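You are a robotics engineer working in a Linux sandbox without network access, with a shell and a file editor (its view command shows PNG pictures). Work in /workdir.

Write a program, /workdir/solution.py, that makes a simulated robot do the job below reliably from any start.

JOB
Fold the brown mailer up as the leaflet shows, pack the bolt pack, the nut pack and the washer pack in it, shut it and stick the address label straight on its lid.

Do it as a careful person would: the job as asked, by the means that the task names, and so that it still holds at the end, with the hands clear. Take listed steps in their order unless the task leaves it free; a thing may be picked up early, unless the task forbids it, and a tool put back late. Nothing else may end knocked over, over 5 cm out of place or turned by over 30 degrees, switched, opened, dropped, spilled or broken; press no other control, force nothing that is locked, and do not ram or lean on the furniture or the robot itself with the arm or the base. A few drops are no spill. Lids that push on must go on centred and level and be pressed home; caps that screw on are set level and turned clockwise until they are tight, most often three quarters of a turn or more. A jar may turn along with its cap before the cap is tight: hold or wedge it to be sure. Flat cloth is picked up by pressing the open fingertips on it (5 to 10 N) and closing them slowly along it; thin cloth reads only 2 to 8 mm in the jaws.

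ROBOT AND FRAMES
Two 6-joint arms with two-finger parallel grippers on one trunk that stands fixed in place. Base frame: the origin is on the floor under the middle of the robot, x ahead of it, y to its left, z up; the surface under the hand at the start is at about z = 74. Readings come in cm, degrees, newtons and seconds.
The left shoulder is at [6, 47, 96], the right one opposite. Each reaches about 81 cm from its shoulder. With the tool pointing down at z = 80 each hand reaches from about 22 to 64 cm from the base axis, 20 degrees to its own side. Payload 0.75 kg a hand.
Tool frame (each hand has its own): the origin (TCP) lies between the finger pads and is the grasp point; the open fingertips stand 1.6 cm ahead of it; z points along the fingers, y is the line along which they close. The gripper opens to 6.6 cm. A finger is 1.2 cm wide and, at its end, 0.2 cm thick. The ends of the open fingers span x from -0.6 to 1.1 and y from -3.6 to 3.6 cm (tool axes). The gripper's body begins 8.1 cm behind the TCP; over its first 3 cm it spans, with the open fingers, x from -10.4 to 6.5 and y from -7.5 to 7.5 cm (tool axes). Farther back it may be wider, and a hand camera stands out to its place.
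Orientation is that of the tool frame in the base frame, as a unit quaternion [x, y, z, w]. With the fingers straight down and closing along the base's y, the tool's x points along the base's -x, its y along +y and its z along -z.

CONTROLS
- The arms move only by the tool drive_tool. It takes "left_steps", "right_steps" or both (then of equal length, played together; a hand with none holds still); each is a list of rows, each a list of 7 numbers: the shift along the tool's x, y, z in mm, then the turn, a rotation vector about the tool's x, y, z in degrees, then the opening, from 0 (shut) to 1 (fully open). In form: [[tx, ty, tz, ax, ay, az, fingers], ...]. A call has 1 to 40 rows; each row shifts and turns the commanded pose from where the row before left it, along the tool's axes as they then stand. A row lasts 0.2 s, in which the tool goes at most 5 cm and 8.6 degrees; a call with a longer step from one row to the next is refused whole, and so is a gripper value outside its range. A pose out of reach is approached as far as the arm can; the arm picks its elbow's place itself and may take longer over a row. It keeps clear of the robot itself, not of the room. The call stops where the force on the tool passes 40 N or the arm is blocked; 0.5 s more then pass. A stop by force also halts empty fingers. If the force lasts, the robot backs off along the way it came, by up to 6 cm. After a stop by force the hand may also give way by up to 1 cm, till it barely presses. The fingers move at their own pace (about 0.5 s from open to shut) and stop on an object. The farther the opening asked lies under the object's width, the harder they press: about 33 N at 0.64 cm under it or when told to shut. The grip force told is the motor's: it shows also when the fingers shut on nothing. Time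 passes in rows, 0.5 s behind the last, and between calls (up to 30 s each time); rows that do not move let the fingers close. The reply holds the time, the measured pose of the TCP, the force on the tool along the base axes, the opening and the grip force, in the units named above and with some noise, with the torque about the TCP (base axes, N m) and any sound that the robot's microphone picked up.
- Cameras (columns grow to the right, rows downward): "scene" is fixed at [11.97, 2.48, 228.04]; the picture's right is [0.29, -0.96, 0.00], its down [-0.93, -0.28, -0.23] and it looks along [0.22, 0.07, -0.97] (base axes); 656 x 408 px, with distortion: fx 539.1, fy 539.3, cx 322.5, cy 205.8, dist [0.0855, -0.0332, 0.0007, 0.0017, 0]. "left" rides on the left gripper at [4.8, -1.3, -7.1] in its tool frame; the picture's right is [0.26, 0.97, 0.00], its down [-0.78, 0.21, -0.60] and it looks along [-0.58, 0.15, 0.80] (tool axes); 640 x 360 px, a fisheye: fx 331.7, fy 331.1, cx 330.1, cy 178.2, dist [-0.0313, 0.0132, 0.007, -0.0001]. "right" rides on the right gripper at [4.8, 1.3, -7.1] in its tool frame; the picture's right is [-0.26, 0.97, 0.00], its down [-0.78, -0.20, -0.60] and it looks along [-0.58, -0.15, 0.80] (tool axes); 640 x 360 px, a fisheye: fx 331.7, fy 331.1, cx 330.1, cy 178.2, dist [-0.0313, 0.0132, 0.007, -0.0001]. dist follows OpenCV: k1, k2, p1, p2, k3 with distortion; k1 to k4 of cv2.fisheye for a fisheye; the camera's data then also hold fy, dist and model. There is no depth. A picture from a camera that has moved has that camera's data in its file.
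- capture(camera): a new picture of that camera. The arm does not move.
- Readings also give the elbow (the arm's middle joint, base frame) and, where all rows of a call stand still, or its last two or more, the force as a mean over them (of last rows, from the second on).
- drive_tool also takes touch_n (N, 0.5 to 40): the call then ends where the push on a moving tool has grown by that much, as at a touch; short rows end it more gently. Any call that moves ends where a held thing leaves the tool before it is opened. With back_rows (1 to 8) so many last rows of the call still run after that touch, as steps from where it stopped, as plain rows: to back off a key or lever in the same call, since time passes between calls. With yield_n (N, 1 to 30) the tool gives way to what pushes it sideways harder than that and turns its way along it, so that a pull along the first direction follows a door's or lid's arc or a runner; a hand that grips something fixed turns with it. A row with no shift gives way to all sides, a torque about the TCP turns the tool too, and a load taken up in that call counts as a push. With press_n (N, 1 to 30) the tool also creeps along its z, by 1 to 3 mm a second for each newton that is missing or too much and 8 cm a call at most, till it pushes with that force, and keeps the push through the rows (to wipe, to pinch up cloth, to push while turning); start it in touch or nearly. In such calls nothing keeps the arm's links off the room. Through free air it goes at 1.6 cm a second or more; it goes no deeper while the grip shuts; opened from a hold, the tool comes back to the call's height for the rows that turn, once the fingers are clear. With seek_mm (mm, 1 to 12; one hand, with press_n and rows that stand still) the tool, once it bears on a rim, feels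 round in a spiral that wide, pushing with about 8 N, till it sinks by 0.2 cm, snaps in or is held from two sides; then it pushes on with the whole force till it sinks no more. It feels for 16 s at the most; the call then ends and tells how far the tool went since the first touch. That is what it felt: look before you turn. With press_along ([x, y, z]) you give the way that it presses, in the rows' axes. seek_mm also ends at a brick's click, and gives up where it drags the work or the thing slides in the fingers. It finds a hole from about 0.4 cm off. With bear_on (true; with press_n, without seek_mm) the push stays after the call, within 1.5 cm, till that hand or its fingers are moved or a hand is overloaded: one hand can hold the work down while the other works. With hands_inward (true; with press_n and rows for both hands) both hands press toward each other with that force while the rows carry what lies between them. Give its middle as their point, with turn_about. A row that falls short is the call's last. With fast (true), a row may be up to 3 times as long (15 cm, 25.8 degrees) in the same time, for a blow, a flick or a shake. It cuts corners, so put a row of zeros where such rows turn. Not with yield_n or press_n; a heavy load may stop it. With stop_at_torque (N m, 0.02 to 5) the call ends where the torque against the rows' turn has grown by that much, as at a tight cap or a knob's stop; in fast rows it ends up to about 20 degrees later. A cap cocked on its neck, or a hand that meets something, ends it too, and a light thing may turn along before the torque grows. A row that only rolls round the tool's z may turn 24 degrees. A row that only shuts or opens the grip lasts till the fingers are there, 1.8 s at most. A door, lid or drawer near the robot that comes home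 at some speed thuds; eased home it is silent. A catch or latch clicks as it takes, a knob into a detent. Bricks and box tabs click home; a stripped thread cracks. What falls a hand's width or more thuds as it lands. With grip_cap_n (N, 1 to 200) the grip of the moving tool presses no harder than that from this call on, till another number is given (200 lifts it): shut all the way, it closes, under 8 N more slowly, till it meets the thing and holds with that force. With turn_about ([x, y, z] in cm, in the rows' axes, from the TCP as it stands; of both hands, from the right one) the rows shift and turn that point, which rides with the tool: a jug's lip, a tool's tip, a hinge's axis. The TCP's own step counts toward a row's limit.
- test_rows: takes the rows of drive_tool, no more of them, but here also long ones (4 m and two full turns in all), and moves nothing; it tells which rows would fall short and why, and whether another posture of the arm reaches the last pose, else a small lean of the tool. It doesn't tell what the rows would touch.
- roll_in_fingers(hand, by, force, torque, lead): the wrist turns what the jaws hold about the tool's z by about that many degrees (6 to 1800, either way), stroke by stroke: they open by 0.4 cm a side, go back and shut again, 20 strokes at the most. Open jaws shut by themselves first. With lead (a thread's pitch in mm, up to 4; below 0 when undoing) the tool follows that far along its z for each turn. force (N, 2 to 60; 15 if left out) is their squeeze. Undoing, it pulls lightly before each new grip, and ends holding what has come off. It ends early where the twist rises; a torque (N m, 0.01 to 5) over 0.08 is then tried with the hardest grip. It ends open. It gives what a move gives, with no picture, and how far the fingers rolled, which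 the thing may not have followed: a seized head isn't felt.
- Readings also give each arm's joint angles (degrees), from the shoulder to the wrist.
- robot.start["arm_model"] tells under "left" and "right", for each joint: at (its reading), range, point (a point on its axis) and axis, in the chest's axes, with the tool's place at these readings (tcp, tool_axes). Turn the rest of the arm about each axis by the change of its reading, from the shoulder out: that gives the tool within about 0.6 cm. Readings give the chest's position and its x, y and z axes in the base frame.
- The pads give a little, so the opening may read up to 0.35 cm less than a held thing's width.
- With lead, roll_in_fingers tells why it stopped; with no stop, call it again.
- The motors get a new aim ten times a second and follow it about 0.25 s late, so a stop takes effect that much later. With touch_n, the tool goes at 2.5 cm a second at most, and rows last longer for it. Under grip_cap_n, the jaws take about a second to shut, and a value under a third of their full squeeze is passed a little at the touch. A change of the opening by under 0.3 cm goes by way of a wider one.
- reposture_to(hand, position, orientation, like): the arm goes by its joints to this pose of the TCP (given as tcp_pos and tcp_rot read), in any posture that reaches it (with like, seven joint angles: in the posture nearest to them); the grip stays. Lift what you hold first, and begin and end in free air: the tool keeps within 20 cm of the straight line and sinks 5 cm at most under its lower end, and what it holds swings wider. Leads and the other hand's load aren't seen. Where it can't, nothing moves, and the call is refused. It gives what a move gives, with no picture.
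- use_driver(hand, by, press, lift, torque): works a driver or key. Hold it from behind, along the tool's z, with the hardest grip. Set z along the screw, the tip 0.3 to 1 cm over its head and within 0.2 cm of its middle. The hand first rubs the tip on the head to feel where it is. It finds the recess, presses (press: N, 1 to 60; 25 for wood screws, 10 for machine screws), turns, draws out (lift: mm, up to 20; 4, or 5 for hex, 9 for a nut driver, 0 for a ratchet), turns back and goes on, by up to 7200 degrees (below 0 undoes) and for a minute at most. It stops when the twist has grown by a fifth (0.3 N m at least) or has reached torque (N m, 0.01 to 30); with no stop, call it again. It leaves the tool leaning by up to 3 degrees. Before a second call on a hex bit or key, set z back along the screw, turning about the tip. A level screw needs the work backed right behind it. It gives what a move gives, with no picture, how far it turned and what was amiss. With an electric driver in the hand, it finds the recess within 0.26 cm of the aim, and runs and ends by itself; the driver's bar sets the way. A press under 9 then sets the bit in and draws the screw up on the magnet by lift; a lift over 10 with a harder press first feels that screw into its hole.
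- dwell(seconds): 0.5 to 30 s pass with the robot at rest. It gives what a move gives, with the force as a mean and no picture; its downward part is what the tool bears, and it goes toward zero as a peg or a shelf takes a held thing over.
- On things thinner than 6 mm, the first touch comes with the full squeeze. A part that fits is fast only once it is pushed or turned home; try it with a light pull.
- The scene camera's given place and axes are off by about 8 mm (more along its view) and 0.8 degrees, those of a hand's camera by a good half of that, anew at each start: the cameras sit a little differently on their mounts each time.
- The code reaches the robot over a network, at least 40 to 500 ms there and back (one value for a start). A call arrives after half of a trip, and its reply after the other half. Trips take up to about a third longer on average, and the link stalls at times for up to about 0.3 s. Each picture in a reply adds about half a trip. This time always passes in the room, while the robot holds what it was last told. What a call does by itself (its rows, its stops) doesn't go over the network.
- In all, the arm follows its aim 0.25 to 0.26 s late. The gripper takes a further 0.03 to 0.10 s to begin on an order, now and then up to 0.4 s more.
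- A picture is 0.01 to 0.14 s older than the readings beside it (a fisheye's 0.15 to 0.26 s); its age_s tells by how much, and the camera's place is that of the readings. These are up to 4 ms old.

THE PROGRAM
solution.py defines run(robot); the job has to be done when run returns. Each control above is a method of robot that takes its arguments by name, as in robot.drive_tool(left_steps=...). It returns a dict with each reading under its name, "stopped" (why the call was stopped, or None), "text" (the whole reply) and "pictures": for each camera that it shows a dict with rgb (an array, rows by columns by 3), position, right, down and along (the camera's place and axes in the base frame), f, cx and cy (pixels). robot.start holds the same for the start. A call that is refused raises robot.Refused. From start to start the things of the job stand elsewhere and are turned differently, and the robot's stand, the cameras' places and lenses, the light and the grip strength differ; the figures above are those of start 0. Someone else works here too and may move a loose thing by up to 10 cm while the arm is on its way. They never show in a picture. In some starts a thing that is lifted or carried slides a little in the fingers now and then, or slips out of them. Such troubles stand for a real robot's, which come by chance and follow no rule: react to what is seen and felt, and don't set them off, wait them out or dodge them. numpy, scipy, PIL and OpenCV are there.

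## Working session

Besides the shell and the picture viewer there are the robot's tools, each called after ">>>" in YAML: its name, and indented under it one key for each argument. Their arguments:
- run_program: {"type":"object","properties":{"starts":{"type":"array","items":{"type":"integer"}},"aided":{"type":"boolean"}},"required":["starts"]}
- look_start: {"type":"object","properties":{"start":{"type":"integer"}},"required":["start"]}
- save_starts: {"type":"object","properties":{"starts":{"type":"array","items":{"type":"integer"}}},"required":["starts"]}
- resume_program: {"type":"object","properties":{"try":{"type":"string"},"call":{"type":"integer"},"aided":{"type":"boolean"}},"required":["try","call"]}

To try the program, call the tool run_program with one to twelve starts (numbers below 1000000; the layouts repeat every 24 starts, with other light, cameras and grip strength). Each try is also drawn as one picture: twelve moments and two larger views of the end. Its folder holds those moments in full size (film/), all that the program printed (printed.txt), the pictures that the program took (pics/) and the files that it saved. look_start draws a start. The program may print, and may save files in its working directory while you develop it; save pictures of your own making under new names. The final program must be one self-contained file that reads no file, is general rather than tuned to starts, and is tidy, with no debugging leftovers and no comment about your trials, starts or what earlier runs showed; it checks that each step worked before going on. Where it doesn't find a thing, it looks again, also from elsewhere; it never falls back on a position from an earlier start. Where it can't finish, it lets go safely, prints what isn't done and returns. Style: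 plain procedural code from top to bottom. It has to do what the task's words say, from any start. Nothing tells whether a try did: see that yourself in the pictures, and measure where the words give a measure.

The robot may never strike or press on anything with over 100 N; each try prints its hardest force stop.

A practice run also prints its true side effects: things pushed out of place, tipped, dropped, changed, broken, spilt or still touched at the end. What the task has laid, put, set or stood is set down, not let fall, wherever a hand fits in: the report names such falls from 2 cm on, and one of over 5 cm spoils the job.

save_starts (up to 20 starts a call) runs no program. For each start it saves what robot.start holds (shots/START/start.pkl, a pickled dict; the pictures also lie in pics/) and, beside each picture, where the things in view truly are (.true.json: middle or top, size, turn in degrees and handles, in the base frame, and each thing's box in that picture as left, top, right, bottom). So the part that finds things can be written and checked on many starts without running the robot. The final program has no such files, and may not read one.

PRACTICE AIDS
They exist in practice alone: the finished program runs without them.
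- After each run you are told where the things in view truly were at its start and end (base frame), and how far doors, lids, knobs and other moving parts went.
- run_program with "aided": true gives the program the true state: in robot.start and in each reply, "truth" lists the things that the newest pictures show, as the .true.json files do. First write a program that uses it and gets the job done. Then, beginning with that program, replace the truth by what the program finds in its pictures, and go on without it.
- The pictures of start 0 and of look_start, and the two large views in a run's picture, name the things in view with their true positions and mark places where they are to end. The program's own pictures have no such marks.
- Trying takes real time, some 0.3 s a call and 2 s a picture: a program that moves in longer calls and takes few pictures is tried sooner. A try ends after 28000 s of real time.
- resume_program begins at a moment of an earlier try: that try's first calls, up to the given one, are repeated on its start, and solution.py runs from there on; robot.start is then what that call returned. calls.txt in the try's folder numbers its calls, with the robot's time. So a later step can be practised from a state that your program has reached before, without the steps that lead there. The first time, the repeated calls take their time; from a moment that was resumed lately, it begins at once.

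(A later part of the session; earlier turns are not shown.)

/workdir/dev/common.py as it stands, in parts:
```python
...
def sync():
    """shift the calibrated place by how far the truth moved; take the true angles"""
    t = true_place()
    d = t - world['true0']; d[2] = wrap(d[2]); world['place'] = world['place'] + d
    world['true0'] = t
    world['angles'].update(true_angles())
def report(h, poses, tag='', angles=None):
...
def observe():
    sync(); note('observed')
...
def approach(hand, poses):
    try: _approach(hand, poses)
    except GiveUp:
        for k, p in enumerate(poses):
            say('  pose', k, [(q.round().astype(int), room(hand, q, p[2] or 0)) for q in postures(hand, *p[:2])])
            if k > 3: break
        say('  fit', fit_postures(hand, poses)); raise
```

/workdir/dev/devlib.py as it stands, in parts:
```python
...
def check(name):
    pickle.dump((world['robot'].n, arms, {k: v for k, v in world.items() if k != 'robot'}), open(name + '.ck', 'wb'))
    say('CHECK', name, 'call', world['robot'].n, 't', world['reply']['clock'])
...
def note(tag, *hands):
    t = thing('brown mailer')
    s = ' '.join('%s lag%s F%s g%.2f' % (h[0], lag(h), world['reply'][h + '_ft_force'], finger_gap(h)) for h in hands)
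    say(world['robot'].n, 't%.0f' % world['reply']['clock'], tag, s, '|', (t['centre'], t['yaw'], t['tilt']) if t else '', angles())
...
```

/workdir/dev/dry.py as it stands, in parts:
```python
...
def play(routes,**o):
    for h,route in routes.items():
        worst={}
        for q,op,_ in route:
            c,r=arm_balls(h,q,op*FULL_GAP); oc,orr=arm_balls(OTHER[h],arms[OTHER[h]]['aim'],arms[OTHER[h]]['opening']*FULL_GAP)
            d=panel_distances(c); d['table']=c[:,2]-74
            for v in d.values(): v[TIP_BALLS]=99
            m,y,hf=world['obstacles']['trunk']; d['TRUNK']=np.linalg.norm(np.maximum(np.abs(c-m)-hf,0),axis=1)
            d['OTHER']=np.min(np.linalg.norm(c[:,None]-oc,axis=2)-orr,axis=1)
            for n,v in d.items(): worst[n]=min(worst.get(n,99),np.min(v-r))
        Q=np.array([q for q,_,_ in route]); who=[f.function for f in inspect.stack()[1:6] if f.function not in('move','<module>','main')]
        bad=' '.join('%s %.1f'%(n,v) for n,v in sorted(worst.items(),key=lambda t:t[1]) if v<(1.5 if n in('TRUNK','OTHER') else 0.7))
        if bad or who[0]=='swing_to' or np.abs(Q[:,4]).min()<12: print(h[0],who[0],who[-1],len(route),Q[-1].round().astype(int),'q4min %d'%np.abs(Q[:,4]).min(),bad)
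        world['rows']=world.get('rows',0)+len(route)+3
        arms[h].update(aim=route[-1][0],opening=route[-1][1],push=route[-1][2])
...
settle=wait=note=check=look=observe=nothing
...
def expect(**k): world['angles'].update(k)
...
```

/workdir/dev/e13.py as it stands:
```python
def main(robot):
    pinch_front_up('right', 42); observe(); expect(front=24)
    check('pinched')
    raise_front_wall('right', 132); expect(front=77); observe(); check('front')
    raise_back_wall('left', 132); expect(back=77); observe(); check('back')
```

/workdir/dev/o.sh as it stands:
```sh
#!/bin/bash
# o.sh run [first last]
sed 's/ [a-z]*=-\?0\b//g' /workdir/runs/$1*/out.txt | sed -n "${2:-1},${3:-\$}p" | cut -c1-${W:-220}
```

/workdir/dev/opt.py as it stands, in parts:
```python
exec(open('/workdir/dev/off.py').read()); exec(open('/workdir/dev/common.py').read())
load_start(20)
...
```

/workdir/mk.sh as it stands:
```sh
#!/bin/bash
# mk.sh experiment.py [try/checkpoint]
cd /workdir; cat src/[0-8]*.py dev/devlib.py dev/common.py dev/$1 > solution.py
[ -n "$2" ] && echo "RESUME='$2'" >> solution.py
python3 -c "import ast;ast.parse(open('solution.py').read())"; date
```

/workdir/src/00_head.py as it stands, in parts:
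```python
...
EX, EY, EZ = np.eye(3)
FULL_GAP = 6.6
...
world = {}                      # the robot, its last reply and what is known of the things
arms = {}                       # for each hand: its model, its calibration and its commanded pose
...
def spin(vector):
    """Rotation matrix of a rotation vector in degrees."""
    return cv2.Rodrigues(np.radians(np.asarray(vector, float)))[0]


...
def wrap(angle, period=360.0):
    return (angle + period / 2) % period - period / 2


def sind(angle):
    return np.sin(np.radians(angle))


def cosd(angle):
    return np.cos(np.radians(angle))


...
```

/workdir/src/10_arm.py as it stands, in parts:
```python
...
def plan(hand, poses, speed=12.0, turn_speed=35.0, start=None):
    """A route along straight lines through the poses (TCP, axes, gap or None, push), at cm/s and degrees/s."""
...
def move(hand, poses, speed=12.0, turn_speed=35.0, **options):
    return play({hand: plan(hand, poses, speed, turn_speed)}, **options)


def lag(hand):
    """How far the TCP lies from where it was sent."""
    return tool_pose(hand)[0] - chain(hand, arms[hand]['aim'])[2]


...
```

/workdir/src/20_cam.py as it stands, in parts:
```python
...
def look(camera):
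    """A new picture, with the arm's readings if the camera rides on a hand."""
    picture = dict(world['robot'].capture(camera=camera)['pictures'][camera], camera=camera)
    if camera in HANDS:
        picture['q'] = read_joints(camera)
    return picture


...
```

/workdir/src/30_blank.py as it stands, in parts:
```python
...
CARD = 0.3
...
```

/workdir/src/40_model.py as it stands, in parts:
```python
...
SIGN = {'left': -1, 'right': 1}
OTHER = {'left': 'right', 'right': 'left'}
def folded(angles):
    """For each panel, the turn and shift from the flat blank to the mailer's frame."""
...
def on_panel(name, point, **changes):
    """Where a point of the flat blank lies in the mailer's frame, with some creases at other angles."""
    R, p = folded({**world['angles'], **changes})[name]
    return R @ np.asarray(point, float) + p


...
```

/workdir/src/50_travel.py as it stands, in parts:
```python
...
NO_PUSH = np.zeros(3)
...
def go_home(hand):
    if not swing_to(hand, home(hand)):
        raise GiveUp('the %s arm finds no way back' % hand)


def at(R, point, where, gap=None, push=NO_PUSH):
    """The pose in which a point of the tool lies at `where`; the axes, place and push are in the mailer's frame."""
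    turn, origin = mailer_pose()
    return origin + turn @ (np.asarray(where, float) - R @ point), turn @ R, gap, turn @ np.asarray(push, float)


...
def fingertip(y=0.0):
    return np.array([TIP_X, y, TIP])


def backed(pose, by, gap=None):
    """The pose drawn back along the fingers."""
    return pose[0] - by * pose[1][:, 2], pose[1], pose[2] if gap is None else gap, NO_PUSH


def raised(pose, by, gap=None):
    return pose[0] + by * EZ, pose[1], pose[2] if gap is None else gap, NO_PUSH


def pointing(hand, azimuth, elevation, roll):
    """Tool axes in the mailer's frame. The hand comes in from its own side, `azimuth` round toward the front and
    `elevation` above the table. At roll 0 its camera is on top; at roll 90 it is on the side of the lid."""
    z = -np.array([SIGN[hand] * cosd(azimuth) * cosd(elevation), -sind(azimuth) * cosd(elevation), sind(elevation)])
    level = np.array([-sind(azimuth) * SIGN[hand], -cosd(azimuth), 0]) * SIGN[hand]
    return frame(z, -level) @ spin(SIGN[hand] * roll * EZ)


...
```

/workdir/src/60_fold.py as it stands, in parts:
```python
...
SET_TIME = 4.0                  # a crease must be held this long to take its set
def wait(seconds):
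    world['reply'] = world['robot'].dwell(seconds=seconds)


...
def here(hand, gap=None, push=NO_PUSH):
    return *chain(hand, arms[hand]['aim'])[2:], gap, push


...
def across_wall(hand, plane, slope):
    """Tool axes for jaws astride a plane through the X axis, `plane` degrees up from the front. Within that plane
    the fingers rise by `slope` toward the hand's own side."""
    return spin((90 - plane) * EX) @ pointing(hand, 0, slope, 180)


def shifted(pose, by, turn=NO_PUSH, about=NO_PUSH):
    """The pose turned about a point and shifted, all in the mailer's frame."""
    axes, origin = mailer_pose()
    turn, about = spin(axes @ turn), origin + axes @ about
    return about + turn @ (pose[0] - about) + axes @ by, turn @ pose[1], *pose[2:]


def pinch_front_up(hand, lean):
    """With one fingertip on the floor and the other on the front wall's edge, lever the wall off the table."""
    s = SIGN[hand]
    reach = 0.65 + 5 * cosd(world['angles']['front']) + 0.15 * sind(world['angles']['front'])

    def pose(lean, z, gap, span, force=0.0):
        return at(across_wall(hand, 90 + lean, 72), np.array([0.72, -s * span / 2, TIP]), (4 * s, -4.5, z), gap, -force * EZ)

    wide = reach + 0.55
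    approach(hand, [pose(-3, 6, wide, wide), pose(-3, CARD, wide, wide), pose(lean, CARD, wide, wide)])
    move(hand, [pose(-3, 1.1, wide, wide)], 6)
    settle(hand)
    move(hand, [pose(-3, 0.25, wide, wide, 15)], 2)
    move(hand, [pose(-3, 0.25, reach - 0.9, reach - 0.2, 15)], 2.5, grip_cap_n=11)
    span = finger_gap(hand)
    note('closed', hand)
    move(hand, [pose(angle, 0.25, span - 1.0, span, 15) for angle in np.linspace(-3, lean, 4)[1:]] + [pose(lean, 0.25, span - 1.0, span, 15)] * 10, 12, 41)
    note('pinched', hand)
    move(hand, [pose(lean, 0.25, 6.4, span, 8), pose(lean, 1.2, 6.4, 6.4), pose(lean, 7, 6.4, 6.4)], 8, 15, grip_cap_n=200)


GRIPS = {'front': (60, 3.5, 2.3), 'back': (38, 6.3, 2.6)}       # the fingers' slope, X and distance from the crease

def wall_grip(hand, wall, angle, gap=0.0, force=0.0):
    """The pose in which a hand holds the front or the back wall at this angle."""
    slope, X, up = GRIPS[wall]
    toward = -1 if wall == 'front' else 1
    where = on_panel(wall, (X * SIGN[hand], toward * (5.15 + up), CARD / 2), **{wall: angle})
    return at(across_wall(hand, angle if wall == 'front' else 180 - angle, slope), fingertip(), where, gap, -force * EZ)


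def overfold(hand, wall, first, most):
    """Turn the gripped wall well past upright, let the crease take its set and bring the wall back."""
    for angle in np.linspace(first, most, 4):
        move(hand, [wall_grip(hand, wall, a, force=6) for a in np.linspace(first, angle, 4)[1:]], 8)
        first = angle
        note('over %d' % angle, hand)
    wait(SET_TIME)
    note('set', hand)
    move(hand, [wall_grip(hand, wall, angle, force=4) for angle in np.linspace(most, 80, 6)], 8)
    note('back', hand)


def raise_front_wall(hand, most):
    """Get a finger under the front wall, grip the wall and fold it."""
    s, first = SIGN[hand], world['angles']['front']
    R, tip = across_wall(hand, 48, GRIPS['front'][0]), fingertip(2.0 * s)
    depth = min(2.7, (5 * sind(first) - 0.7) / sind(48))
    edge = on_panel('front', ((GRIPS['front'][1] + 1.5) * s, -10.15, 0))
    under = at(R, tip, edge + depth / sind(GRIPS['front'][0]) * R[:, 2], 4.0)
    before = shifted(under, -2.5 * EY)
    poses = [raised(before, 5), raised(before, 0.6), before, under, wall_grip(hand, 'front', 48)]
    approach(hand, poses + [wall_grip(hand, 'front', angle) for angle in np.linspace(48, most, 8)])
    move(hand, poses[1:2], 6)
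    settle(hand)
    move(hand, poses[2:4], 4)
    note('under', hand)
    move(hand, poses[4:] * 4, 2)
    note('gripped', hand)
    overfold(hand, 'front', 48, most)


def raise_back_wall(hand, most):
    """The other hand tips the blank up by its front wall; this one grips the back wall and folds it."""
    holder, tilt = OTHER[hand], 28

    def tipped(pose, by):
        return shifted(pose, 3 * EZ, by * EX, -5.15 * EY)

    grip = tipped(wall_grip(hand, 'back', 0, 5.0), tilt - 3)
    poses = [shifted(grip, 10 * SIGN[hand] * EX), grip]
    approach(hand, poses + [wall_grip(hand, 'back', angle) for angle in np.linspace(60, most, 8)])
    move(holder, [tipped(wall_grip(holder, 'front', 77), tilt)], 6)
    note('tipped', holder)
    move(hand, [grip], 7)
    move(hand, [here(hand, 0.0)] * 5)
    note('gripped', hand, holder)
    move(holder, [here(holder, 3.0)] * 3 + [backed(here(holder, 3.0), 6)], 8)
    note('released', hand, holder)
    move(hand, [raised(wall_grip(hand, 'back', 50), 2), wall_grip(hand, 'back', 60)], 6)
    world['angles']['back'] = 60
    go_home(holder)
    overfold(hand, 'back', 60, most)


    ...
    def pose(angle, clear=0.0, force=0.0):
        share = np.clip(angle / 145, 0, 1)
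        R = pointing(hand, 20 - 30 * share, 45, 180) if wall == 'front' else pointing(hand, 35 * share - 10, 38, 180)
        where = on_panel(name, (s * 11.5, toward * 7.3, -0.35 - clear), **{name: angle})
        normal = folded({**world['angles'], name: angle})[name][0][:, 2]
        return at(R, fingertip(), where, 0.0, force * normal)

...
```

```bash
cd /workdir && python3 - <<'E'
s=open('src/60_fold.py').read()
s=s.replace("GRIPS = {'front': (60, 3.5, 2.3), 'back': (38, 6.3, 2.6)}","GRIPS = {'front': (42, 5.0, 2.5), 'back': (38, 6.3, 2.6)}")
s=s.replace("holder, tilt = OTHER[hand], 28","holder, tilt = OTHER[hand], 42").replace("shifted(pose, 3 * EZ, by","shifted(pose, 4.5 * EZ, by")
s=s.replace("across_wall(hand, 48, GRIPS['front'][0]), fingertip(2.0 * s)","across_wall(hand, 55, GRIPS['front'][0]), fingertip(2.5 * s)")
s=s.replace("depth = min(2.7, (5 * sind(first) - 0.7) / sind(48))","depth = min(2.5, (5 * sind(first) - 0.8) / sind(55))")
s=s.replace("((GRIPS['front'][1] + 1.5) * s, -10.15, 0)","((GRIPS['front'][1] + 2.0) * s, -10.15, 0)").replace("R[:, 2], 4.0)","R[:, 2], 5.0)")
s=s.replace("wall_grip(hand, 'front', 48)","wall_grip(hand, 'front', 55)").replace("np.linspace(48, most, 8)","np.linspace(55, most, 8)").replace("'front', 48, most","'front', 55, most")
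open('src/60_fold.py','w').write(s)
E
python3 dev/dry.py e13.py 41
```

```text
r swing_to pinch_front_up 11 [ 55  32  93  13  39 -45] q4min 38 
r swing_to raise_front_wall 15 [ 56  26 130 -10 -32 -38] q4min 1 
r raise_front_wall raise_front_wall 5 [ 53  36 125 -14 -38 -38] q4min 38 front 0.4 right front ear 0.6
r raise_front_wall raise_front_wall 5 [ 52  37 124 -14 -37 -38] q4min 37 front -0.3 right front ear -0.2
r overfold raise_front_wall 4 [ 52  37 124 -14 -37 -38] q4min 37 front 0.7 right front ear 0.7
l swing_to raise_back_wall 35 [  15   49   72 -118  -91  112] q4min 2 
r raise_back_wall raise_back_wall 7 [ 59  35 129   6 -51 -65] q4min 27 front 0.1 right front ear 0.1
r swing_to raise_back_wall 17 [25 -5 95  0 85  0] q4min 2 
l overfold raise_back_wall 4 [  26   61   64 -115  -69   98] q4min 68 left wing -0.0 left back ear 0.1 back 0.4 lid 0.6
l overfold raise_back_wall 6 [  30   49   85 -106  -48   68] q4min 48 left wing -0.9 left back ear -0.8 back -0.0 lid 0.2
l overfold raise_back_wall 6 [ 34  43 101 -75 -34  22] q4min 34 left back ear 0.4
l overfold raise_back_wall 6 [ 39  44 111 -33 -41 -34] q4min 33 left front ear -0.5
l overfold raise_back_wall 11 [  29   51   82 -109  -51   74] q4min 33 left front ear -0.5 left back ear -0.3 left wing -0.1 back 0.3 lid 0.6
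time 62.0
```

```bash
cd /workdir && ./mk.sh e13.py 015_start20/cal
```

```text
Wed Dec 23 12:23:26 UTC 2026
```

>>> resume_program:
  try: "015_start20"
  call: 27
  aided: true

```text
start 20: the program ran to its end; ended at 120 s after 33 calls; force stops 0; side effects: none; picture: runs/023_start20/film.png
truly, at the start (base frame, cm): brown mailer middle [40.9, -0.7, 74.1], turned -88.0 degrees; bolt pack middle [57.6, 14.9, 75.0], turned 19.0 degrees; brown mailer inside top [41.3, -0.7, 74.3], turned -88.0 degrees; nut pack middle [45.2, 23.0, 74.9], turned 88.0 degrees; washer pack middle [64.6, 41.4, 74.9], turned 117.0 degrees; address label middle [50.4, -29.4, 81.5], turned -93.0 degrees; brown mailer right front ear middle [33.7, -11.4, 74.1], turned to -0.0 degrees (shut 90.0, open 0.0); brown mailer front wall middle [33.3, -0.9, 74.1], turned to 0.0 degrees (shut 90.0, open 0.0); brown mailer left front ear middle [33.1, 9.5, 74.1], turned to -0.0 degrees (shut 90.0, open 0.0); brown mailer right outer wall middle [41.2, -11.8, 74.1], turned to -0.0 degrees (shut 90.0, open 0.0); brown mailer left inner wall middle [40.4, 16.0, 74.1], turned to 0.0 degrees (shut 90.0, open 0.0); brown mailer left wall top middle [40.5, 13.2, 74.1], turned to -0.0 degrees (shut 90.0, open 0.0); brown mailer right wall top middle [41.3, -14.6, 74.1], turned to -0.0 degrees (shut 90.0, open 0.0); brown mailer left outer wall middle [40.6, 10.4, 74.1], turned to -0.0 degrees (shut 90.0, open 0.0); brown mailer right inner wall middle [41.3, -17.4, 74.1], turned to 0.0 degrees (shut 90.0, open 0.0); brown mailer right back ear middle [48.7, -11.0, 74.1], turned to 0.0 degrees (shut 90.0, open 0.0)
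truly, at the end (base frame, cm): brown mailer middle [43.8, -0.7, 74.2], turned -84.0 degrees; bolt pack middle [57.6, 14.9, 75.0], turned 19.0 degrees; brown mailer inside top [44.2, -0.6, 74.3], turned -84.0 degrees; nut pack middle [45.2, 23.0, 74.9], turned 88.0 degrees; washer pack middle [64.6, 41.4, 74.9], turned 117.0 degrees; address label middle [50.4, -29.4, 81.5], turned -93.0 degrees; brown mailer left back ear middle [50.1, 10.5, 74.2], turned to 0.3 degrees (shut 90.0, open 0.0); brown mailer left outer wall middle [42.6, 10.3, 74.2], turned to -0.0 degrees (shut 90.0, open 0.0); brown mailer back wall middle [51.4, 0.2, 74.2], turned to -0.1 degrees (shut 90.0, open 0.0); brown mailer left wall top middle [42.3, 13.2, 74.2], turned to -0.4 degrees (shut 90.0, open 0.0); brown mailer left lid wing middle [57.9, 10.2, 74.2], turned to 0.0 degrees (shut 90.0, open 0.0); brown mailer left inner wall middle [42.0, 15.9, 74.2], turned to 0.4 degrees (shut 90.0, open 0.0); brown mailer lid middle [58.9, 1.0, 74.2], turned to 0.1 degrees (shut 90.0, open 0.0); brown mailer left front ear middle [35.2, 8.9, 74.6], turned to -0.0 degrees (shut 90.0, open 0.0); brown mailer front wall middle [36.3, -1.5, 74.6], turned to 11.1 degrees (shut 90.0, open 0.0); brown mailer tuck flap middle [65.9, 1.8, 74.2], turned to -0.0 degrees (shut 90.0, open 0.0)
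truly, parts that move: brown mailer right front ear turns from 90 (shut) to 0 (open) degrees: -0 at the start, -0 to -0 on the way, 0 at the end; brown mailer front wall turns from 90 (shut) to 0 (open) degrees: 0 at the start, 0 to 14.3 on the way, 11.1 at the end; brown mailer left front ear turns from 90 (shut) to 0 (open) degrees: -0 at the start, -0 to -0 on the way, -0 at the end; brown mailer right outer wall turns from 90 (shut) to 0 (open) degrees: -0 at the start, -0 to 0.6 on the way, -0 at the end; brown mailer left inner wall turns from 90 (shut) to 0 (open) degrees: 0 at the start, 0 to 0.4 on the way, 0.4 at the end; brown mailer left wall top turns from 90 (shut) to 0 (open) degrees: -0 at the start, -0.4 to -0 on the way, -0.4 at the end; brown mailer right wall top turns from 90 (shut) to 0 (open) degrees: -0 at the start, -0 to 0.1 on the way, 0.1 at the end; brown mailer left outer wall turns from 90 (shut) to 0 (open) degrees: -0 at the start, -0 to 0.6 on the way, -0 at the end
```

```bash
cd /workdir && dev/o.sh 023
```

```text
34 t53 closed r lag[-0.24 -0.2  -0.11] F[-8.2, -8.9, 20.3] g5.59 | ([40.8, -0.7, 74.1], -88.0, 0)
35 t57 pinched r lag[-0.06 -0.16 -0.34] F[0.5, 1.6, 16.6] g4.83 | ([40.9, -0.6, 74.1], -88.0, 0) fw=14
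36 t59 observed  | ([41.1, -0.5, 74.2], -88.0, 0) fw=14 low=1 row=1
CHECK pinched call 36 t 59.3
40 t67 under r lag[-0.21  0.18  0.06] F[-4.5, -3.6, 4.3] g5.00 | ([41.3, -0.5, 74.2], -88.0, 0) fw=14 low=1 row=1
41 t69 gripped r lag[ 0.05  0.07 -0.02] F[-3.8, -4.5, 4.1] g0.00 | ([43.5, -0.5, 74.1], -84.0, 0) fw=14
42 t71 over 55 r lag[-0.25 -0.09 -0.64] F[-0.8, -1.8, 3.6] g0.00 | ([43.5, -0.5, 74.1], -84.0, 0) fw=12
43 t73 over 80 r lag[-0.35 -0.04 -0.84] F[-5.1, -4.0, 4.3] g0.00 | ([43.5, -0.5, 74.2], -84.0, 0) fw=11
44 t74 over 106 r lag[-0.3  -0.05 -0.79] F[-6.7, -3.5, 4.0] g0.00 | ([43.5, -0.5, 74.2], -84.0, 0) fw=11
45 t76 over 132 r lag[-0.38 -0.07 -0.77] F[-8.5, -5.1, 5.7] g0.00 | ([43.5, -0.5, 74.1], -84.0, 0) fw=11
46 t81 set r lag[-0.26 -0.04 -0.77] F[-7.9, -4.0, 4.8] g0.00 | ([43.6, -0.5, 74.2], -84.0, 0) fw=11
47 t84 back r lag[-0.33 -0.01 -0.61] F[4.6, 3.6, -7.1] g0.00 | ([43.6, -0.5, 74.2], -84.0, 0) fw=11
47 t84 observed  | ([43.6, -0.5, 74.2], -84.0, 0) fw=11
CHECK front call 47 t 83.6
49 t93 tipped r lag[ 0.1   0.15 -0.05] F[2.4, 0.7, 3.9] g0.00 | ([43.6, -0.5, 74.2], -84.0, 0) fw=11
51 t97 gripped l lag[ 0.06 -0.16  0.37] F[-12.5, 5.0, 2.6] g0.00 r lag[ 0.07  0.12 -0.13] F[1.5, 0.5, 3.2] g0.00 | ([43.6, -0.5, 74.2], -84.0, 0) fw=11
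52 t99 released l lag[ 0.06 -0.18  0.37] F[-10.4, 4.3, 2.2] g0.00 r lag[ 0.02  0.27 -0.14] F[2.6, 5.0, -7.5] g3.00 | ([43.6, -0.5, 74.2], -84.0, 0) fw=11
55 t107 over 60 l lag[-0.31  0.38 -0.41] F[5.3, -2.0, -1.9] g0.00 | ([43.6, -0.5, 74.2], -84.0, 0) fw=11
56 t109 over 84 l lag[-0.52  0.37 -1.35] F[10.1, -4.5, -6.3] g0.00 | ([43.6, -0.5, 74.2], -84.0, 0) fw=11
57 t111 over 108 l lag[-0.49  0.57 -1.25] F[7.1, -4.2, -6.7] g0.00 | ([43.6, -0.5, 74.2], -84.0, 0) fw=11
58 t113 over 132 l lag[-0.15  0.35 -0.61] F[0.5, 0.6, 8.9] g0.00 | ([43.8, -0.7, 74.2], -84.0, 0) fw=11
59 t117 set l lag[-0.21  0.33 -0.59] F[1.3, 1.0, 8.1] g0.00 | ([43.8, -0.7, 74.2], -84.0, 0) fw=11
60 t120 back l lag[-0.3   0.33 -0.61] F[-8.8, 3.2, 4.4] g0.00 | ([43.8, -0.7, 74.2], -84.0, 0) fw=11
60 t120 observed  | ([43.8, -0.7, 74.2], -84.0, 0) fw=11
CHECK back call 60 t 120.2
```

```bash
cd /workdir && python3 - <<'E'
s=open('src/60_fold.py').read()
a=s.index('def raise_front_wall'); b=s.index('def raise_back_wall')
new='''def raise_front_wall(hand, most):
    """Get a finger under the front wall, grip the wall and fold it."""
    s, first, (slope, X, up) = SIGN[hand], world['angles']['front'], GRIPS['front']

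    def at_edge(angle, gap):
        R, edge = across_wall(hand, 52, slope), on_panel('front', (X * s, -10.15, 0), front=angle)
        return at(R, fingertip(s * gap / 2), edge + depth * np.array([0, cosd(52), -sind(52)]), gap)

    depth = min(5 - up, (5 * sind(first) - 0.65) / sind(52))
    under = at_edge(first, 5.0)
    before = shifted(under, -2.5 * EY)
    poses = [raised(before, 5), raised(before, 0.6), before, under, at_edge(first + 3, 2.2), at_edge(45, 1.2), wall_grip(hand, 'front', 52)]
    approach(hand, poses + [wall_grip(hand, 'front', angle) for angle in np.linspace(52, most, 8)])
    move(hand, poses[1:2], 6)
    settle(hand)
    move(hand, poses[2:4], 4)
    note('under', hand)
    move(hand, poses[4:6], 2)
    note('lifted', hand)
    move(hand, [here(hand, 0.0)] * 4)
    note('gripped', hand)
    overfold(hand, 'front', 52, most)


'''
s=s[:a]+new+s[b:]
s=s.replace("""    for angle in np.linspace(first, most, 4):""","""    for angle in np.linspace(first, most, 4)[1:]:""")
s=s.replace("pose(lean, 0.25, span - 1.0, span, 15)] * 10","pose(lean, 0.25, span - 1.0, span, 15)] * 15")
open('src/60_fold.py','w').write(s)
E
cat > dev/e13.py <<'E'
def main(robot):
    pinch_front_up('right', 42); observe(); expect(front=28)
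    check('pinched')
    raise_front_wall('right', 132); expect(front=77); observe(); check('front')
    if world['angles']['front'] < 60: return
    raise_back_wall('left', 132); expect(back=77); observe(); check('back')
E
python3 dev/dry.py e13.py 41 | head -8;  ./mk.sh e13.py 023_start20/pinched
```

```text
r swing_to pinch_front_up 11 [ 55  32  93  13  39 -45] q4min 38 
r swing_to raise_front_wall 15 [ 57  27 129  -7 -34 -43] q4min 2 
r raise_front_wall raise_front_wall 5 [ 53  37 124 -11 -40 -42] q4min 39 front 0.3 right front ear 0.4
r raise_front_wall raise_front_wall 5 [ 54  37 125  -9 -40 -43] q4min 40 front -0.5 right front ear -0.3
r raise_front_wall raise_front_wall 4 [ 54  37 125  -9 -40 -43] q4min 40 front 0.1 right front ear 0.1
r overfold raise_front_wall 6 [ 45  35 115 -65 -29  21] q4min 28 front 0.4 right front ear 0.4
l swing_to raise_back_wall 35 [  15   49   72 -118  -91  112] q4min 2 
r raise_back_wall raise_back_wall 7 [ 59  35 129   6 -51 -65] q4min 27 front 0.1 right front ear 0.1
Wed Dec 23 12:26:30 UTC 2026
```

>>> resume_program:
  try: "023_start20"
  call: 36
  aided: true

```text
start 20: the program ran to its end; ended at 135 s after 32 calls; force stops 0; side effects: none; picture: runs/024_start20/film.png
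truly, at the start (base frame, cm): brown mailer middle [40.9, -0.7, 74.1], turned -88.0 degrees; bolt pack middle [57.6, 14.9, 75.0], turned 19.0 degrees; brown mailer inside top [41.3, -0.7, 74.3], turned -88.0 degrees; nut pack middle [45.2, 23.0, 74.9], turned 88.0 degrees; washer pack middle [64.6, 41.4, 74.9], turned 117.0 degrees; address label middle [50.4, -29.4, 81.5], turned -93.0 degrees; brown mailer right front ear middle [33.7, -11.4, 74.1], turned to -0.0 degrees (shut 90.0, open 0.0); brown mailer front wall middle [33.3, -0.9, 74.1], turned to 0.0 degrees (shut 90.0, open 0.0); brown mailer left front ear middle [33.1, 9.5, 74.1], turned to -0.0 degrees (shut 90.0, open 0.0); brown mailer right outer wall middle [41.2, -11.8, 74.1], turned to -0.0 degrees (shut 90.0, open 0.0); brown mailer left inner wall middle [40.4, 16.0, 74.1], turned to 0.0 degrees (shut 90.0, open 0.0); brown mailer left wall top middle [40.5, 13.2, 74.1], turned to -0.0 degrees (shut 90.0, open 0.0); brown mailer right wall top middle [41.3, -14.6, 74.1], turned to -0.0 degrees (shut 90.0, open 0.0); brown mailer left outer wall middle [40.6, 10.4, 74.1], turned to -0.0 degrees (shut 90.0, open 0.0); brown mailer right inner wall middle [41.3, -17.4, 74.1], turned to 0.0 degrees (shut 90.0, open 0.0); brown mailer right back ear middle [48.7, -11.0, 74.1], turned to 0.0 degrees (shut 90.0, open 0.0)
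truly, at the end (base frame, cm): brown mailer middle [43.4, -0.1, 74.2], turned -88.0 degrees; bolt pack middle [57.6, 14.9, 75.0], turned 19.0 degrees; brown mailer inside top [43.8, -0.1, 74.3], turned -88.0 degrees; nut pack middle [45.2, 23.0, 74.9], turned 88.0 degrees; washer pack middle [64.6, 41.4, 74.9], turned 117.0 degrees; address label middle [50.4, -29.4, 81.5], turned -93.0 degrees; brown mailer left back ear middle [50.7, 10.5, 74.2], turned to 0.6 degrees (shut 90.0, open 0.0); brown mailer left outer wall middle [43.1, 11.0, 74.2], turned to 0.4 degrees (shut 90.0, open 0.0); brown mailer left wall top middle [43.1, 13.8, 74.2], turned to 0.4 degrees (shut 90.0, open 0.0); brown mailer back wall middle [51.1, 0.1, 74.2], turned to -0.2 degrees (shut 90.0, open 0.0); brown mailer left inner wall middle [43.0, 16.6, 74.3], turned to 0.4 degrees (shut 90.0, open 0.0); brown mailer left lid wing middle [58.4, 9.5, 74.2], turned to 1.1 degrees (shut 90.0, open 0.0); brown mailer left front ear middle [36.8, 10.2, 76.2], turned to -0.1 degrees (shut 90.0, open 0.0); brown mailer lid middle [58.6, 0.3, 74.2], turned to -0.1 degrees (shut 90.0, open 0.0); brown mailer front wall middle [37.0, -0.3, 76.3], turned to 60.2 degrees (shut 90.0, open 0.0); brown mailer right back ear middle [51.2, -10.4, 74.2], turned to 0.8 degrees (shut 90.0, open 0.0)
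truly, parts that move: brown mailer right front ear turns from 90 (shut) to 0 (open) degrees: -0 at the start, -0.1 to -0 on the way, -0.1 at the end; brown mailer front wall turns from 90 (shut) to 0 (open) degrees: 0 at the start, 0 to 131.6 on the way, 60.2 at the end; brown mailer left front ear turns from 90 (shut) to 0 (open) degrees: -0 at the start, -0.1 to -0 on the way, -0.1 at the end; brown mailer right outer wall turns from 90 (shut) to 0 (open) degrees: -0 at the start, -0 to 0.9 on the way, 0.2 at the end; brown mailer left inner wall turns from 90 (shut) to 0 (open) degrees: 0 at the start, -0.1 to 0.4 on the way, 0.4 at the end; brown mailer left wall top turns from 90 (shut) to 0 (open) degrees: -0 at the start, -0.1 to 0.4 on the way, 0.4 at the end; brown mailer right wall top turns from 90 (shut) to 0 (open) degrees: -0 at the start, -0 to 0.1 on the way, 0.1 at the end; brown mailer left outer wall turns from 90 (shut) to 0 (open) degrees: -0 at the start, -0 to 0.9 on the way, 0.4 at the end
```

```bash
cd /workdir && dev/o.sh 024
```

```text
43 t69 closed r lag[-0.21 -0.14 -0.11] F[-7.0, -7.4, 20.2] g5.37 | ([41.1, -0.4, 74.1], -88.0, 0) fw=14 low=1
44 t74 pinched r lag[-0.26  0.07 -0.33] F[-3.5, -2.0, 16.1] g4.48 | ([41.6, -0.1, 74.1], -89.0, 0) fw=58 low=1 row=1
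45 t76 observed  | ([42.0, 0.0, 74.2], -89.0, 0) fw=29 low=1 row=1
CHECK pinched call 45 t 75.8
49 t84 under r lag[-0.16  0.18  0.21] F[-3.0, -3.7, 4.2] g4.97 | ([42.1, 0.0, 74.2], -88.0, 0) fw=29 low=1 row=1
50 t85 lifted r lag[-0.05  0.04  0.11] F[1.9, 2.7, -8.5] g1.19 | ([43.7, 0.1, 74.2], -87.0, 1) fw=29 low=1 row=1
51 t87 gripped r lag[0.28 0.12 0.82] F[-0.2, -0.7, -1.5] g0.30 | ([43.6, 0.0, 74.1], -88.0, 0) fw=46
52 t89 over 78 r lag[0.45 0.44 1.15] F[-7.7, -6.0, 17.1] g0.35 | ([43.9, 0.1, 74.1], -90.0, 0) fw=69
53 t90 over 105 r lag[1.19 0.24 1.33] F[-0.4, -0.1, 14.0] g0.27 | ([43.7, 0.1, 74.1], -90.0, 0) fw=100
54 t92 over 132 r lag[ 1.03 -0.03  0.95] F[-1.9, -1.9, 12.4] g0.27 | ([42.6, 0.0, 74.1], -89.0, 0) fw=131
55 t97 set r lag[ 1.03 -0.04  0.92] F[-1.6, -0.9, 11.2] g0.24 | ([42.5, 0.0, 74.1], -89.0, 0) fw=132
56 t100 back r lag[0.21 0.47 1.25] F[2.1, -1.5, 7.1] g0.27 | ([42.7, 0.4, 74.2], -88.0, 0) fw=80
56 t100 observed  | ([42.7, 0.4, 74.2], -88.0, 0) fw=80
CHECK front call 56 t 99.6
58 t109 tipped r lag[-0.01 -0.07  0.01] F[1.4, 2.0, 3.0] g0.24 | ([43.9, 0.2, 78.9], -88.0, 13) fw=49 lbe=1 low=1
60 t113 gripped l lag[0.04 0.12 0.38] F[-7.7, 3.4, 1.7] g0.00 r lag[-0.05 -0.09 -0.03] F[0.6, 1.9, 2.5] g0.24 | ([43.8, 0.2, 78.9], -88.0, 13) fw=49 lbe=1 low=1
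61 t116 released l lag[0.03 0.11 0.36] F[-6.9, 2.6, 1.6] g0.00 r lag[-0.08  0.1   0.17] F[2.0, 4.1, -7.4] g3.05 | ([43.5, 0.0, 74.2], -89.0, 0) fw=60 lbe=1
64 t124 over 84 l lag[-0.39  0.43 -1.36] F[11.1, -4.9, -5.7] g0.00 | ([43.5, 0.0, 74.2], -89.0, 0) fw=60 lbe=1 llw=1 rbe=1
65 t126 over 108 l lag[-0.47  0.44 -1.21] F[7.2, -2.8, -6.6] g0.00 | ([43.5, 0.0, 74.2], -89.0, 0) fw=60 lbe=1 llw=1 rbe=1
66 t128 over 132 l lag[-0.11  0.59 -0.66] F[-0.7, 4.9, 14.1] g0.00 | ([43.5, 0.0, 74.2], -89.0, 0) fw=60 lbe=1 llw=1
67 t132 set l lag[-0.11  0.6  -0.64] F[-1.8, 5.5, 13.8] g0.00 | ([43.5, 0.0, 74.2], -89.0, 0) fw=60 lbe=1 llw=1
68 t135 back l lag[-0.32  0.2  -0.62] F[-8.9, 4.0, 2.9] g0.00 | ([43.4, -0.1, 74.2], -88.0, 0) fw=60 lbe=1 llw=1 rbe=1
68 t135 observed  | ([43.4, -0.1, 74.2], -88.0, 0) fw=60 lbe=1 llw=1 rbe=1
CHECK back call 68 t 135.0
```

```bash
cd /workdir && python3 - <<'E'
s=open('src/60_fold.py').read()
a=s.index("GRIPS = {")
new='''GRIPS = {'front': (42, 2.5, 2.6), 'back': (35, 6.5, 2.6)}       # the fingers' slope, X and distance from the crease


def wall_grip(hand, wall, angle, gap=0.0, force=0.0):
    """The pose in which a hand holds the front or the back wall at this angle."""
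    slope, X, up = GRIPS[wall]
    toward = -1 if wall == 'front' else 1
    where = on_panel(wall, (X * SIGN[hand], toward * (5.15 + up + arms[hand].get('short', 0.0)), CARD / 2), **{wall: angle})
    return at(across_wall(hand, angle if wall == 'front' else 180 - angle, slope), fingertip(), where, gap, -force * EZ)


def turn_wall(hand, wall, angle, force=6.0):
    """Turn the gripped wall about its crease."""
    first = world['angles'][wall]
    move(hand, [wall_grip(hand, wall, a, force=force) for a in np.linspace(first, angle, 2 + int(abs(angle - first) / 10))], 8)
    world['angles'][wall] = angle


def seat_wall(hand, wall):
    """Press the crease on the table and learn from that how far from it the fingers hold the wall."""
    turn_wall(hand, wall, 85)
    note('seat', hand)
    arms[hand]['short'] += np.clip(lag(hand)[2], -0.5, 2.0)


def overfold(hand, wall, most):
    """Turn the gripped wall well past upright, let the crease take its set and bring the wall back."""
    seat_wall(hand, wall)
    turn_wall(hand, wall, most)
    wait(SET_TIME)
    note('set', hand)
    turn_wall(hand, wall, 82)
    note('back', hand)


def grip_front_wall(hand):
    """Get the jaws astride the front wall and shut them."""
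    s, first, (slope, X, up) = SIGN[hand], world['angles']['front'], GRIPS['front']
    plane = max(52, first)
    depth = min(5 - up, (5 * sind(first) - 0.65) / sind(plane))
    arms[hand]['short'] = 5 - up - depth

    def astride(angle, gap, clear):
        R, edge = across_wall(hand, plane, slope), on_panel('front', (X * s, -10.15, 0), front=angle)
        return at(R, fingertip(s * gap / 2), edge + depth * np.array([0, cosd(plane), -sind(plane)]) - clear * EY, gap)

    touching = 0.3 + depth * np.tan(np.radians(plane - first))
    before = astride(first, touching + 2.6, 1.3)
    closing = [astride(first, touching + 2.6 * k, 0.2 + 1.1 * k) for k in np.linspace(1, 0, 7)]
    closing += [astride(first + k * (plane - first), (1 - k) * touching, 0.0) for k in np.linspace(0, 1, 6)[1:]]
    approach(hand, [backed(before, 8), before] + [wall_grip(hand, 'front', angle) for angle in np.linspace(plane, 132, 8)])
    move(hand, [backed(before, 2)], 8)
    settle(hand)
    move(hand, closing + closing[-1:] * 3, 4)
    world['angles']['front'] = plane
    note('gripped', hand)


def let_wall_go(hand):
    move(hand, [here(hand, 0.0), here(hand, 2.5), here(hand, 2.5), backed(here(hand, 2.5), 8)], 9)


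def carry(hand, wall, place):
    """Slide the mailer by the gripped wall to this place."""
    first, poses = world['place'], []
    for k in np.linspace(0, 1, 6):
        world['place'] = first + k * (place - first)
        poses.append(wall_grip(hand, wall, world['angles'][wall]))
    move(hand, poses, 6, 20)


def grip_back_wall(hand):
    """The other hand tips the blank up by its front wall, so that this one can get astride the back wall."""
    holder, lift = OTHER[hand], 4.0 * EZ - 2.0 * EY
    arms[hand]['short'] = 0.0
    middle = on_panel('back', (0, 5.15 + GRIPS['back'][2], CARD / 2))
    grip = shifted(wall_grip(hand, 'back', 0, FULL_GAP), NO_PUSH, 26 * EX, middle)
    grip = shifted(grip, lift, 14 * EX, -5.15 * EY)
    poses = [shifted(grip, 9 * SIGN[hand] * EX), grip]
    approach(hand, poses + [wall_grip(hand, 'back', angle) for angle in np.linspace(60, 132, 8)])
    move(holder, [shifted(wall_grip(holder, 'front', 35), lift)], 6)
    note('tipped', holder)
    move(hand, [grip], 7)
    move(hand, [here(hand, 0.6)] * 3)
    note('astride', hand, holder)
    play({hand: plan(hand, [here(hand, 0.0)] * 4), holder: plan(holder, [here(holder, 3.0)] * 3 + [backed(here(holder, 3.0), 7)], 9)})
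    note('gripped', hand, holder)
    move(hand, [raised(wall_grip(hand, 'back', 50), 2), wall_grip(hand, 'back', 60)], 6)
    world['angles'].update(back=60, front=60)
    go_home(holder)


def fold_ear(hand, wall, most):
    """Push one ear round, past square, with the shut fingers."""
    name, s, toward = '%s %s ear' % (hand, wall), SIGN[hand], -1 if wall == 'front' else 1

    def pose(angle, clear=0.0, force=0.0):
        share = np.clip(angle / 145, 0, 1)
        R = pointing(hand, 20 - 30 * share, 45, 180) if wall == 'front' else pointing(hand, 35 * share - 10, 38, 180)
        where = on_panel(name, (s * 11.5, toward * 7.3, -0.35 - clear), **{name: angle})
        normal = folded({**world['angles'], name: angle})[name][0][:, 2]
        return at(R, fingertip(), where, 0.0, force * normal)

    first = world['angles'][name]
    poses = [backed(pose(first, 1.2), 7), pose(first, 1.2)] + [pose(angle, force=2) for angle in np.r_[first:most:15, most]]
    approach(hand, poses)
    move(hand, poses[1:2], 8)
    settle(hand, 0.2)
    move(hand, poses[2:], 5)
    wait(SET_TIME)
    note(name, hand)
    move(hand, [pose(angle) for angle in np.arange(most, 69, -15)] + [pose(70, 0.5), backed(pose(70, 0.5), 8)], 9)


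def roll_side(hand, hanging):
    """Raise a side wall, roll its inner half over the ears and pinch the two halves together."""
    holder, s = OTHER[hand], SIGN[hand]

    def pose(X, z, elevation, gap, force=0.0):
        R = spin(np.interp(elevation, [30, 80], [0, 16]) * EX) @ pointing(hand, 0, elevation, -90)
        return at(R, fingertip(-s * gap / 2), (s * X, -0.5, z), gap)

    under = at(pointing(hand, 55, 33, 180), fingertip(), (s * 15, -1.5, 1.6), 0.0)
    rising = [at(pointing(hand, 30, 30, -135), fingertip(), (s * 14.6, -1.0, 4.0), 0.0), pose(13.8, 5.2, 30, 0.0)]
    steps = [pose(12.6, 4.6, 30, 3.0), pose(10.6, 3.8, 30, 5.2), pose(8.9, 3.8, 45, 5.2), pose(8.85, 3.6, 65, 4.9),
             pose(8.85, 3.1, 75, 4.3), pose(8.85, 2.6, 85, 3.4), pose(8.8, 1.8, 90, 2.0), pose(8.75, 1.5, 90, 0.9)]
    outside = shifted(under, -5 * EY + 1.5 * s * EX)
    approach(hand, [raised(outside, 6), outside, under] + rising + steps)
    move(hand, [outside], 8)
    turn_wall(holder, 'front', hanging, 0.0)
    move(holder, [raised(wall_grip(holder, 'front', hanging), 4.5)], 6)
    note('lifted', holder)
    move(hand, [under], 6)
    play({hand: plan(hand, rising, 4), holder: plan(holder, [wall_grip(holder, 'front', hanging)], 4)})
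    turn_wall(holder, 'front', 92, 10)
    note('lowered', holder, hand)
    for step in steps:
        move(hand, [step], 4, 20)
        note('roll', hand)
    move(hand, [(*steps[-1][:2], 0.0, NO_PUSH)] * 5)
    note('pinched', hand, holder)
    check('pinched_' + hand)
    move(hand, [pose(9.6, 1.5, 90, 2.6)] * 2 + [pose(9.6, 9, 90, 2.6)], 6)
    note('free', hand)
'''
open('src/60_fold.py','w').write(s[:a]+new)
s=open('dev/common.py').read()
s=s.replace('''    d = t - world['true0']; d[2] = wrap(d[2]); world['place'] = world['place'] + d
    world['true0'] = t
''','''    if 'frame' not in world: world['frame'] = world['place'] - world['true0']
    world['place'] = t + world['frame']
''')
open('dev/common.py','w').write(s)
E
cat > dev/e13.py <<'E'
def main(robot):
    observe(); expect(front=29)
    grip_front_wall('right'); overfold('right', 'front', 132); observe()
    carry('right', 'front', np.array([42, 3, -90.])); observe(); check('front')
    grip_back_wall('left'); observe(); overfold('left', 'back', 132); observe(); check('back')
    if world['angles']['back'] < 60: return
    fold_ear('right', 'back', 145); expect(**{'right back ear': 85}); observe(); check('ear1')
    let_wall_go('left'); observe(); grip_front_wall('left'); seat_wall('left', 'front'); turn_wall('left', 'front', 90, 10); observe(); check('held')
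    fold_ear('right', 'front', 145); expect(**{'right front ear': 85}); observe(); check('ears')
    roll_side('right', 58); look('right')
E
sed -i 's/^def joints(h): return arms\[h\]\[.aim.\]/&\ndef lag(h): return np.zeros(3)/' dev/dry.py
python3 dev/dry.py e13.py 41
```

```text
r swing_to grip_front_wall 15 [ 57  26 138  -5 -42 -45] q4min 3 
r grip_front_wall grip_front_wall 17 [ 56  39 120  -7 -37 -44] q4min 36 front -0.6 right front ear 0.3
r turn_wall overfold 10 [ 45  38 107 -80 -29  42] q4min 25 front -0.8 right front ear 0.3
r turn_wall overfold 11 [  35   57   76 -111  -68  103] q4min 29 front -0.7 right front ear 0.3
r turn_wall overfold 13 [ 46  37 109 -74 -28  35] q4min 27 front -0.8 right front ear 0.3
r carry carry 7 [ 48  40 102 -80 -26  44] q4min 25 front -0.6 right front ear -0.6
l swing_to grip_back_wall 34 [  12   56   71 -117  -89  105] q4min 0 
r grip_back_wall grip_back_wall 7 [ 65  38 119  15 -45 -69] q4min 21 front -0.3 right front ear 0.6
r grip_back_wall grip_back_wall 7 [ 68  29 134  17 -51 -68] q4min 45 TRUNK 1.1
r swing_to grip_back_wall 18 [25 -5 95  0 85  0] q4min 2 
l turn_wall overfold 8 [  25   49   88 -102  -51   60] q4min 51 left wing -0.9 left back ear -0.8 back -0.0 lid 0.6
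l turn_wall overfold 11 [ 33  45 113 -42 -47 -31] q4min 40 left wing -0.9 left back ear -0.8 back -0.0 left front ear 0.3 left inner 0.4 lid 0.6 left top 0.7
l turn_wall overfold 13 [  25   50   86 -105  -53   65] q4min 40 left wing -0.9 left back ear -0.8 back -0.0 left front ear 0.3 left inner 0.4 lid 0.6 left top 0.7
r swing_to fold_ear 17 [  19   47   80   62   62 -117] q4min 61 
l let_wall_go let_wall_go 9 [  17   41   93 -110  -59   65] q4min 53 left wing -0.1 left back ear 0.1 back 0.4
l swing_to grip_front_wall 21 [ 45  20 137 -31 -34 -24] q4min 33 
l grip_front_wall grip_front_wall 17 [ 49  36 122 -25 -34 -27] q4min 32 front 0.0
l turn_wall seat_wall 8 [ 41  36 111 -81 -32  39] q4min 28 front -0.8 left front ear 0.3
l turn_wall turn_wall 2 [ 40  38 108 -89 -35  50] q4min 31 front -0.3 left front ear 0.5
r swing_to fold_ear 5 [  41   18  133  119   23 -142] q4min 22 
r fold_ear fold_ear 12 [  39   44   91   68   42 -114] q4min 22 right wing 0.6 right front ear 0.6
r fold_ear fold_ear 12 [  31   25  116   78   35 -119] q4min 30 right wing 0.6
  pose 0 [(array([  58,   22,  137, -149,   38,  167]), (np.float64(6.59299347064661), 'trunk')), (array([ 58,  22, 137,  31, -38, -13]), (np.float64(6.592995616527569), 'trunk'))]
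  pose 1 [(array([ 58,  35, 135,  26, -48,  -5]), (np.float64(1.2242832993259356), 'table'))]
  pose 2 [(array([  51,   37,  126, -159,   41,  173]), (np.float64(0.9402375018538182), 'right inner')), (array([ 51,  37, 126,  21, -41,  -7]), (np.float64(0.9402426552871818), 'right inner'))]
  pose 3 [(array([  37,   35,  126,  149,   42, -124]), (np.float64(3.3254434604108556), 'right inner')), (array([ 37,  35, 126, -31, -42,  56]), (np.float64(3.3254458899283637), 'right inner'))]
  pose 4 [(array([ 26,  39, 108,  94,  51, -52]), (np.float64(3.7172411995039085), 'table')), (array([ 26,  39, 108, -86, -51, 128]), (np.float64(3.7172414522271198), 'table'))]
  fit []Traceback (most recent call last):
  File "/workdir/dev/dry.py", line 28, in <module>
    main(None); print('time',world['rows']*.2)
    ~~~~^^^^^^
  File "<string>", line 10, in main
  File "lib", line 966, in roll_side
  File "<string>", line 61, in approach
  File "lib", line 729, in approach
GiveUp: the right hand finds no way to [ 34.4 -14.2  82.7]
```

```bash
cd /workdir && python3 - <<'E'
s=open('src/60_fold.py').read()
s=s.replace("""        R = spin(np.interp(elevation, [30, 80], [0, 16]) * EX) @ pointing(hand, 0, elevation, -90)
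        return at(R, fingertip(-s * gap / 2), (s * X, -0.5, z), gap)""","""        R = spin(np.interp(elevation, [30, 80], [0, 6]) * EX) @ pointing(hand, 0, elevation, 90)
        return at(R, fingertip(s * gap / 2), (s * X, -0.5, z), gap)""")
s=s.replace("pointing(hand, 30, 30, -135)","pointing(hand, 20, 30, 135)").replace("pointing(hand, 55, 33, 180)","pointing(hand, 35, 33, 180)")
s=s.replace("-5 * EY + 1.5 * s * EX","-5 * EY + 2.5 * s * EX")
open('src/60_fold.py','w').write(s)
E
sed -i "s/if bad or who\[0\]=='swing_to'/if bad or who[-1] in sys.argv[4:] or who[0]=='swing_to'/" dev/dry.py
python3 dev/dry.py e13.py 41 {} roll_side | tail -22
```

```text
l swing_to grip_back_wall 34 [  12   56   71 -117  -89  105] q4min 0 
r grip_back_wall grip_back_wall 7 [ 65  38 119  15 -45 -69] q4min 21 front -0.3 right front ear 0.6
r grip_back_wall grip_back_wall 7 [ 68  29 134  17 -51 -68] q4min 45 TRUNK 1.1
r swing_to grip_back_wall 18 [25 -5 95  0 85  0] q4min 2 
l turn_wall overfold 8 [  25   49   88 -102  -51   60] q4min 51 left wing -0.9 left back ear -0.8 back -0.0 lid 0.6
l turn_wall overfold 11 [ 33  45 113 -42 -47 -31] q4min 40 left wing -0.9 left back ear -0.8 back -0.0 left front ear 0.3 left inner 0.4 lid 0.6 left top 0.7
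l turn_wall overfold 13 [  25   50   86 -105  -53   65] q4min 40 left wing -0.9 left back ear -0.8 back -0.0 left front ear 0.3 left inner 0.4 lid 0.6 left top 0.7
r swing_to fold_ear 17 [  19   47   80   62   62 -117] q4min 61 
l let_wall_go let_wall_go 9 [  17   41   93 -110  -59   65] q4min 53 left wing -0.1 left back ear 0.1 back 0.4
l swing_to grip_front_wall 21 [ 45  20 137 -31 -34 -24] q4min 33 
l grip_front_wall grip_front_wall 17 [ 49  36 122 -25 -34 -27] q4min 32 front 0.0
l turn_wall seat_wall 8 [ 41  36 111 -81 -32  39] q4min 28 front -0.8 left front ear 0.3
l turn_wall turn_wall 2 [ 40  38 108 -89 -35  50] q4min 31 front -0.3 left front ear 0.5
r swing_to fold_ear 5 [  41   18  133  119   23 -142] q4min 22 
r fold_ear fold_ear 12 [  39   44   91   68   42 -114] q4min 22 right wing 0.6 right front ear 0.6
r fold_ear fold_ear 12 [  31   25  116   78   35 -119] q4min 30 right wing 0.6
  pose 0 [(array([ 43,  21, 140, -17, -38,   6]), (np.float64(7.187026132540776), 'right inner'))]
  pose 1 [(array([ 43,  35, 137, -14, -49,   2]), (np.float64(1.224282573576889), 'table'))]
  pose 2 [(array([ 40,  37, 126, -19, -41,   7]), (np.float64(0.9402404442689262), 'right inner'))]
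  pose 3 [(array([ 32,  36, 122, 130,  44, 154]), (np.float64(3.3254456375732704), 'right inner')), (array([ 32,  36, 122, -50, -44, -26]), (np.float64(3.3254432398468086), 'right inner'))]
  pose 4 [(array([ 26,  39, 109,  95,  51, 127]), (np.float64(3.7172455497835757), 'table')), (array([ 26,  39, 109, -85, -51, -53]), (np.float64(3.717248634061838), 'table'))]
  fit []Traceback (most recent call last):
  File "/workdir/dev/dry.py", line 28, in <module>
    main(None); print('time',world['rows']*.2)
    ~~~~^^^^^^
  File "<string>", line 10, in main
  File "lib", line 966, in roll_side
  File "<string>", line 61, in approach
  File "lib", line 729, in approach
GiveUp: the right hand finds no way to [ 34.8 -15.6  82.7]
```

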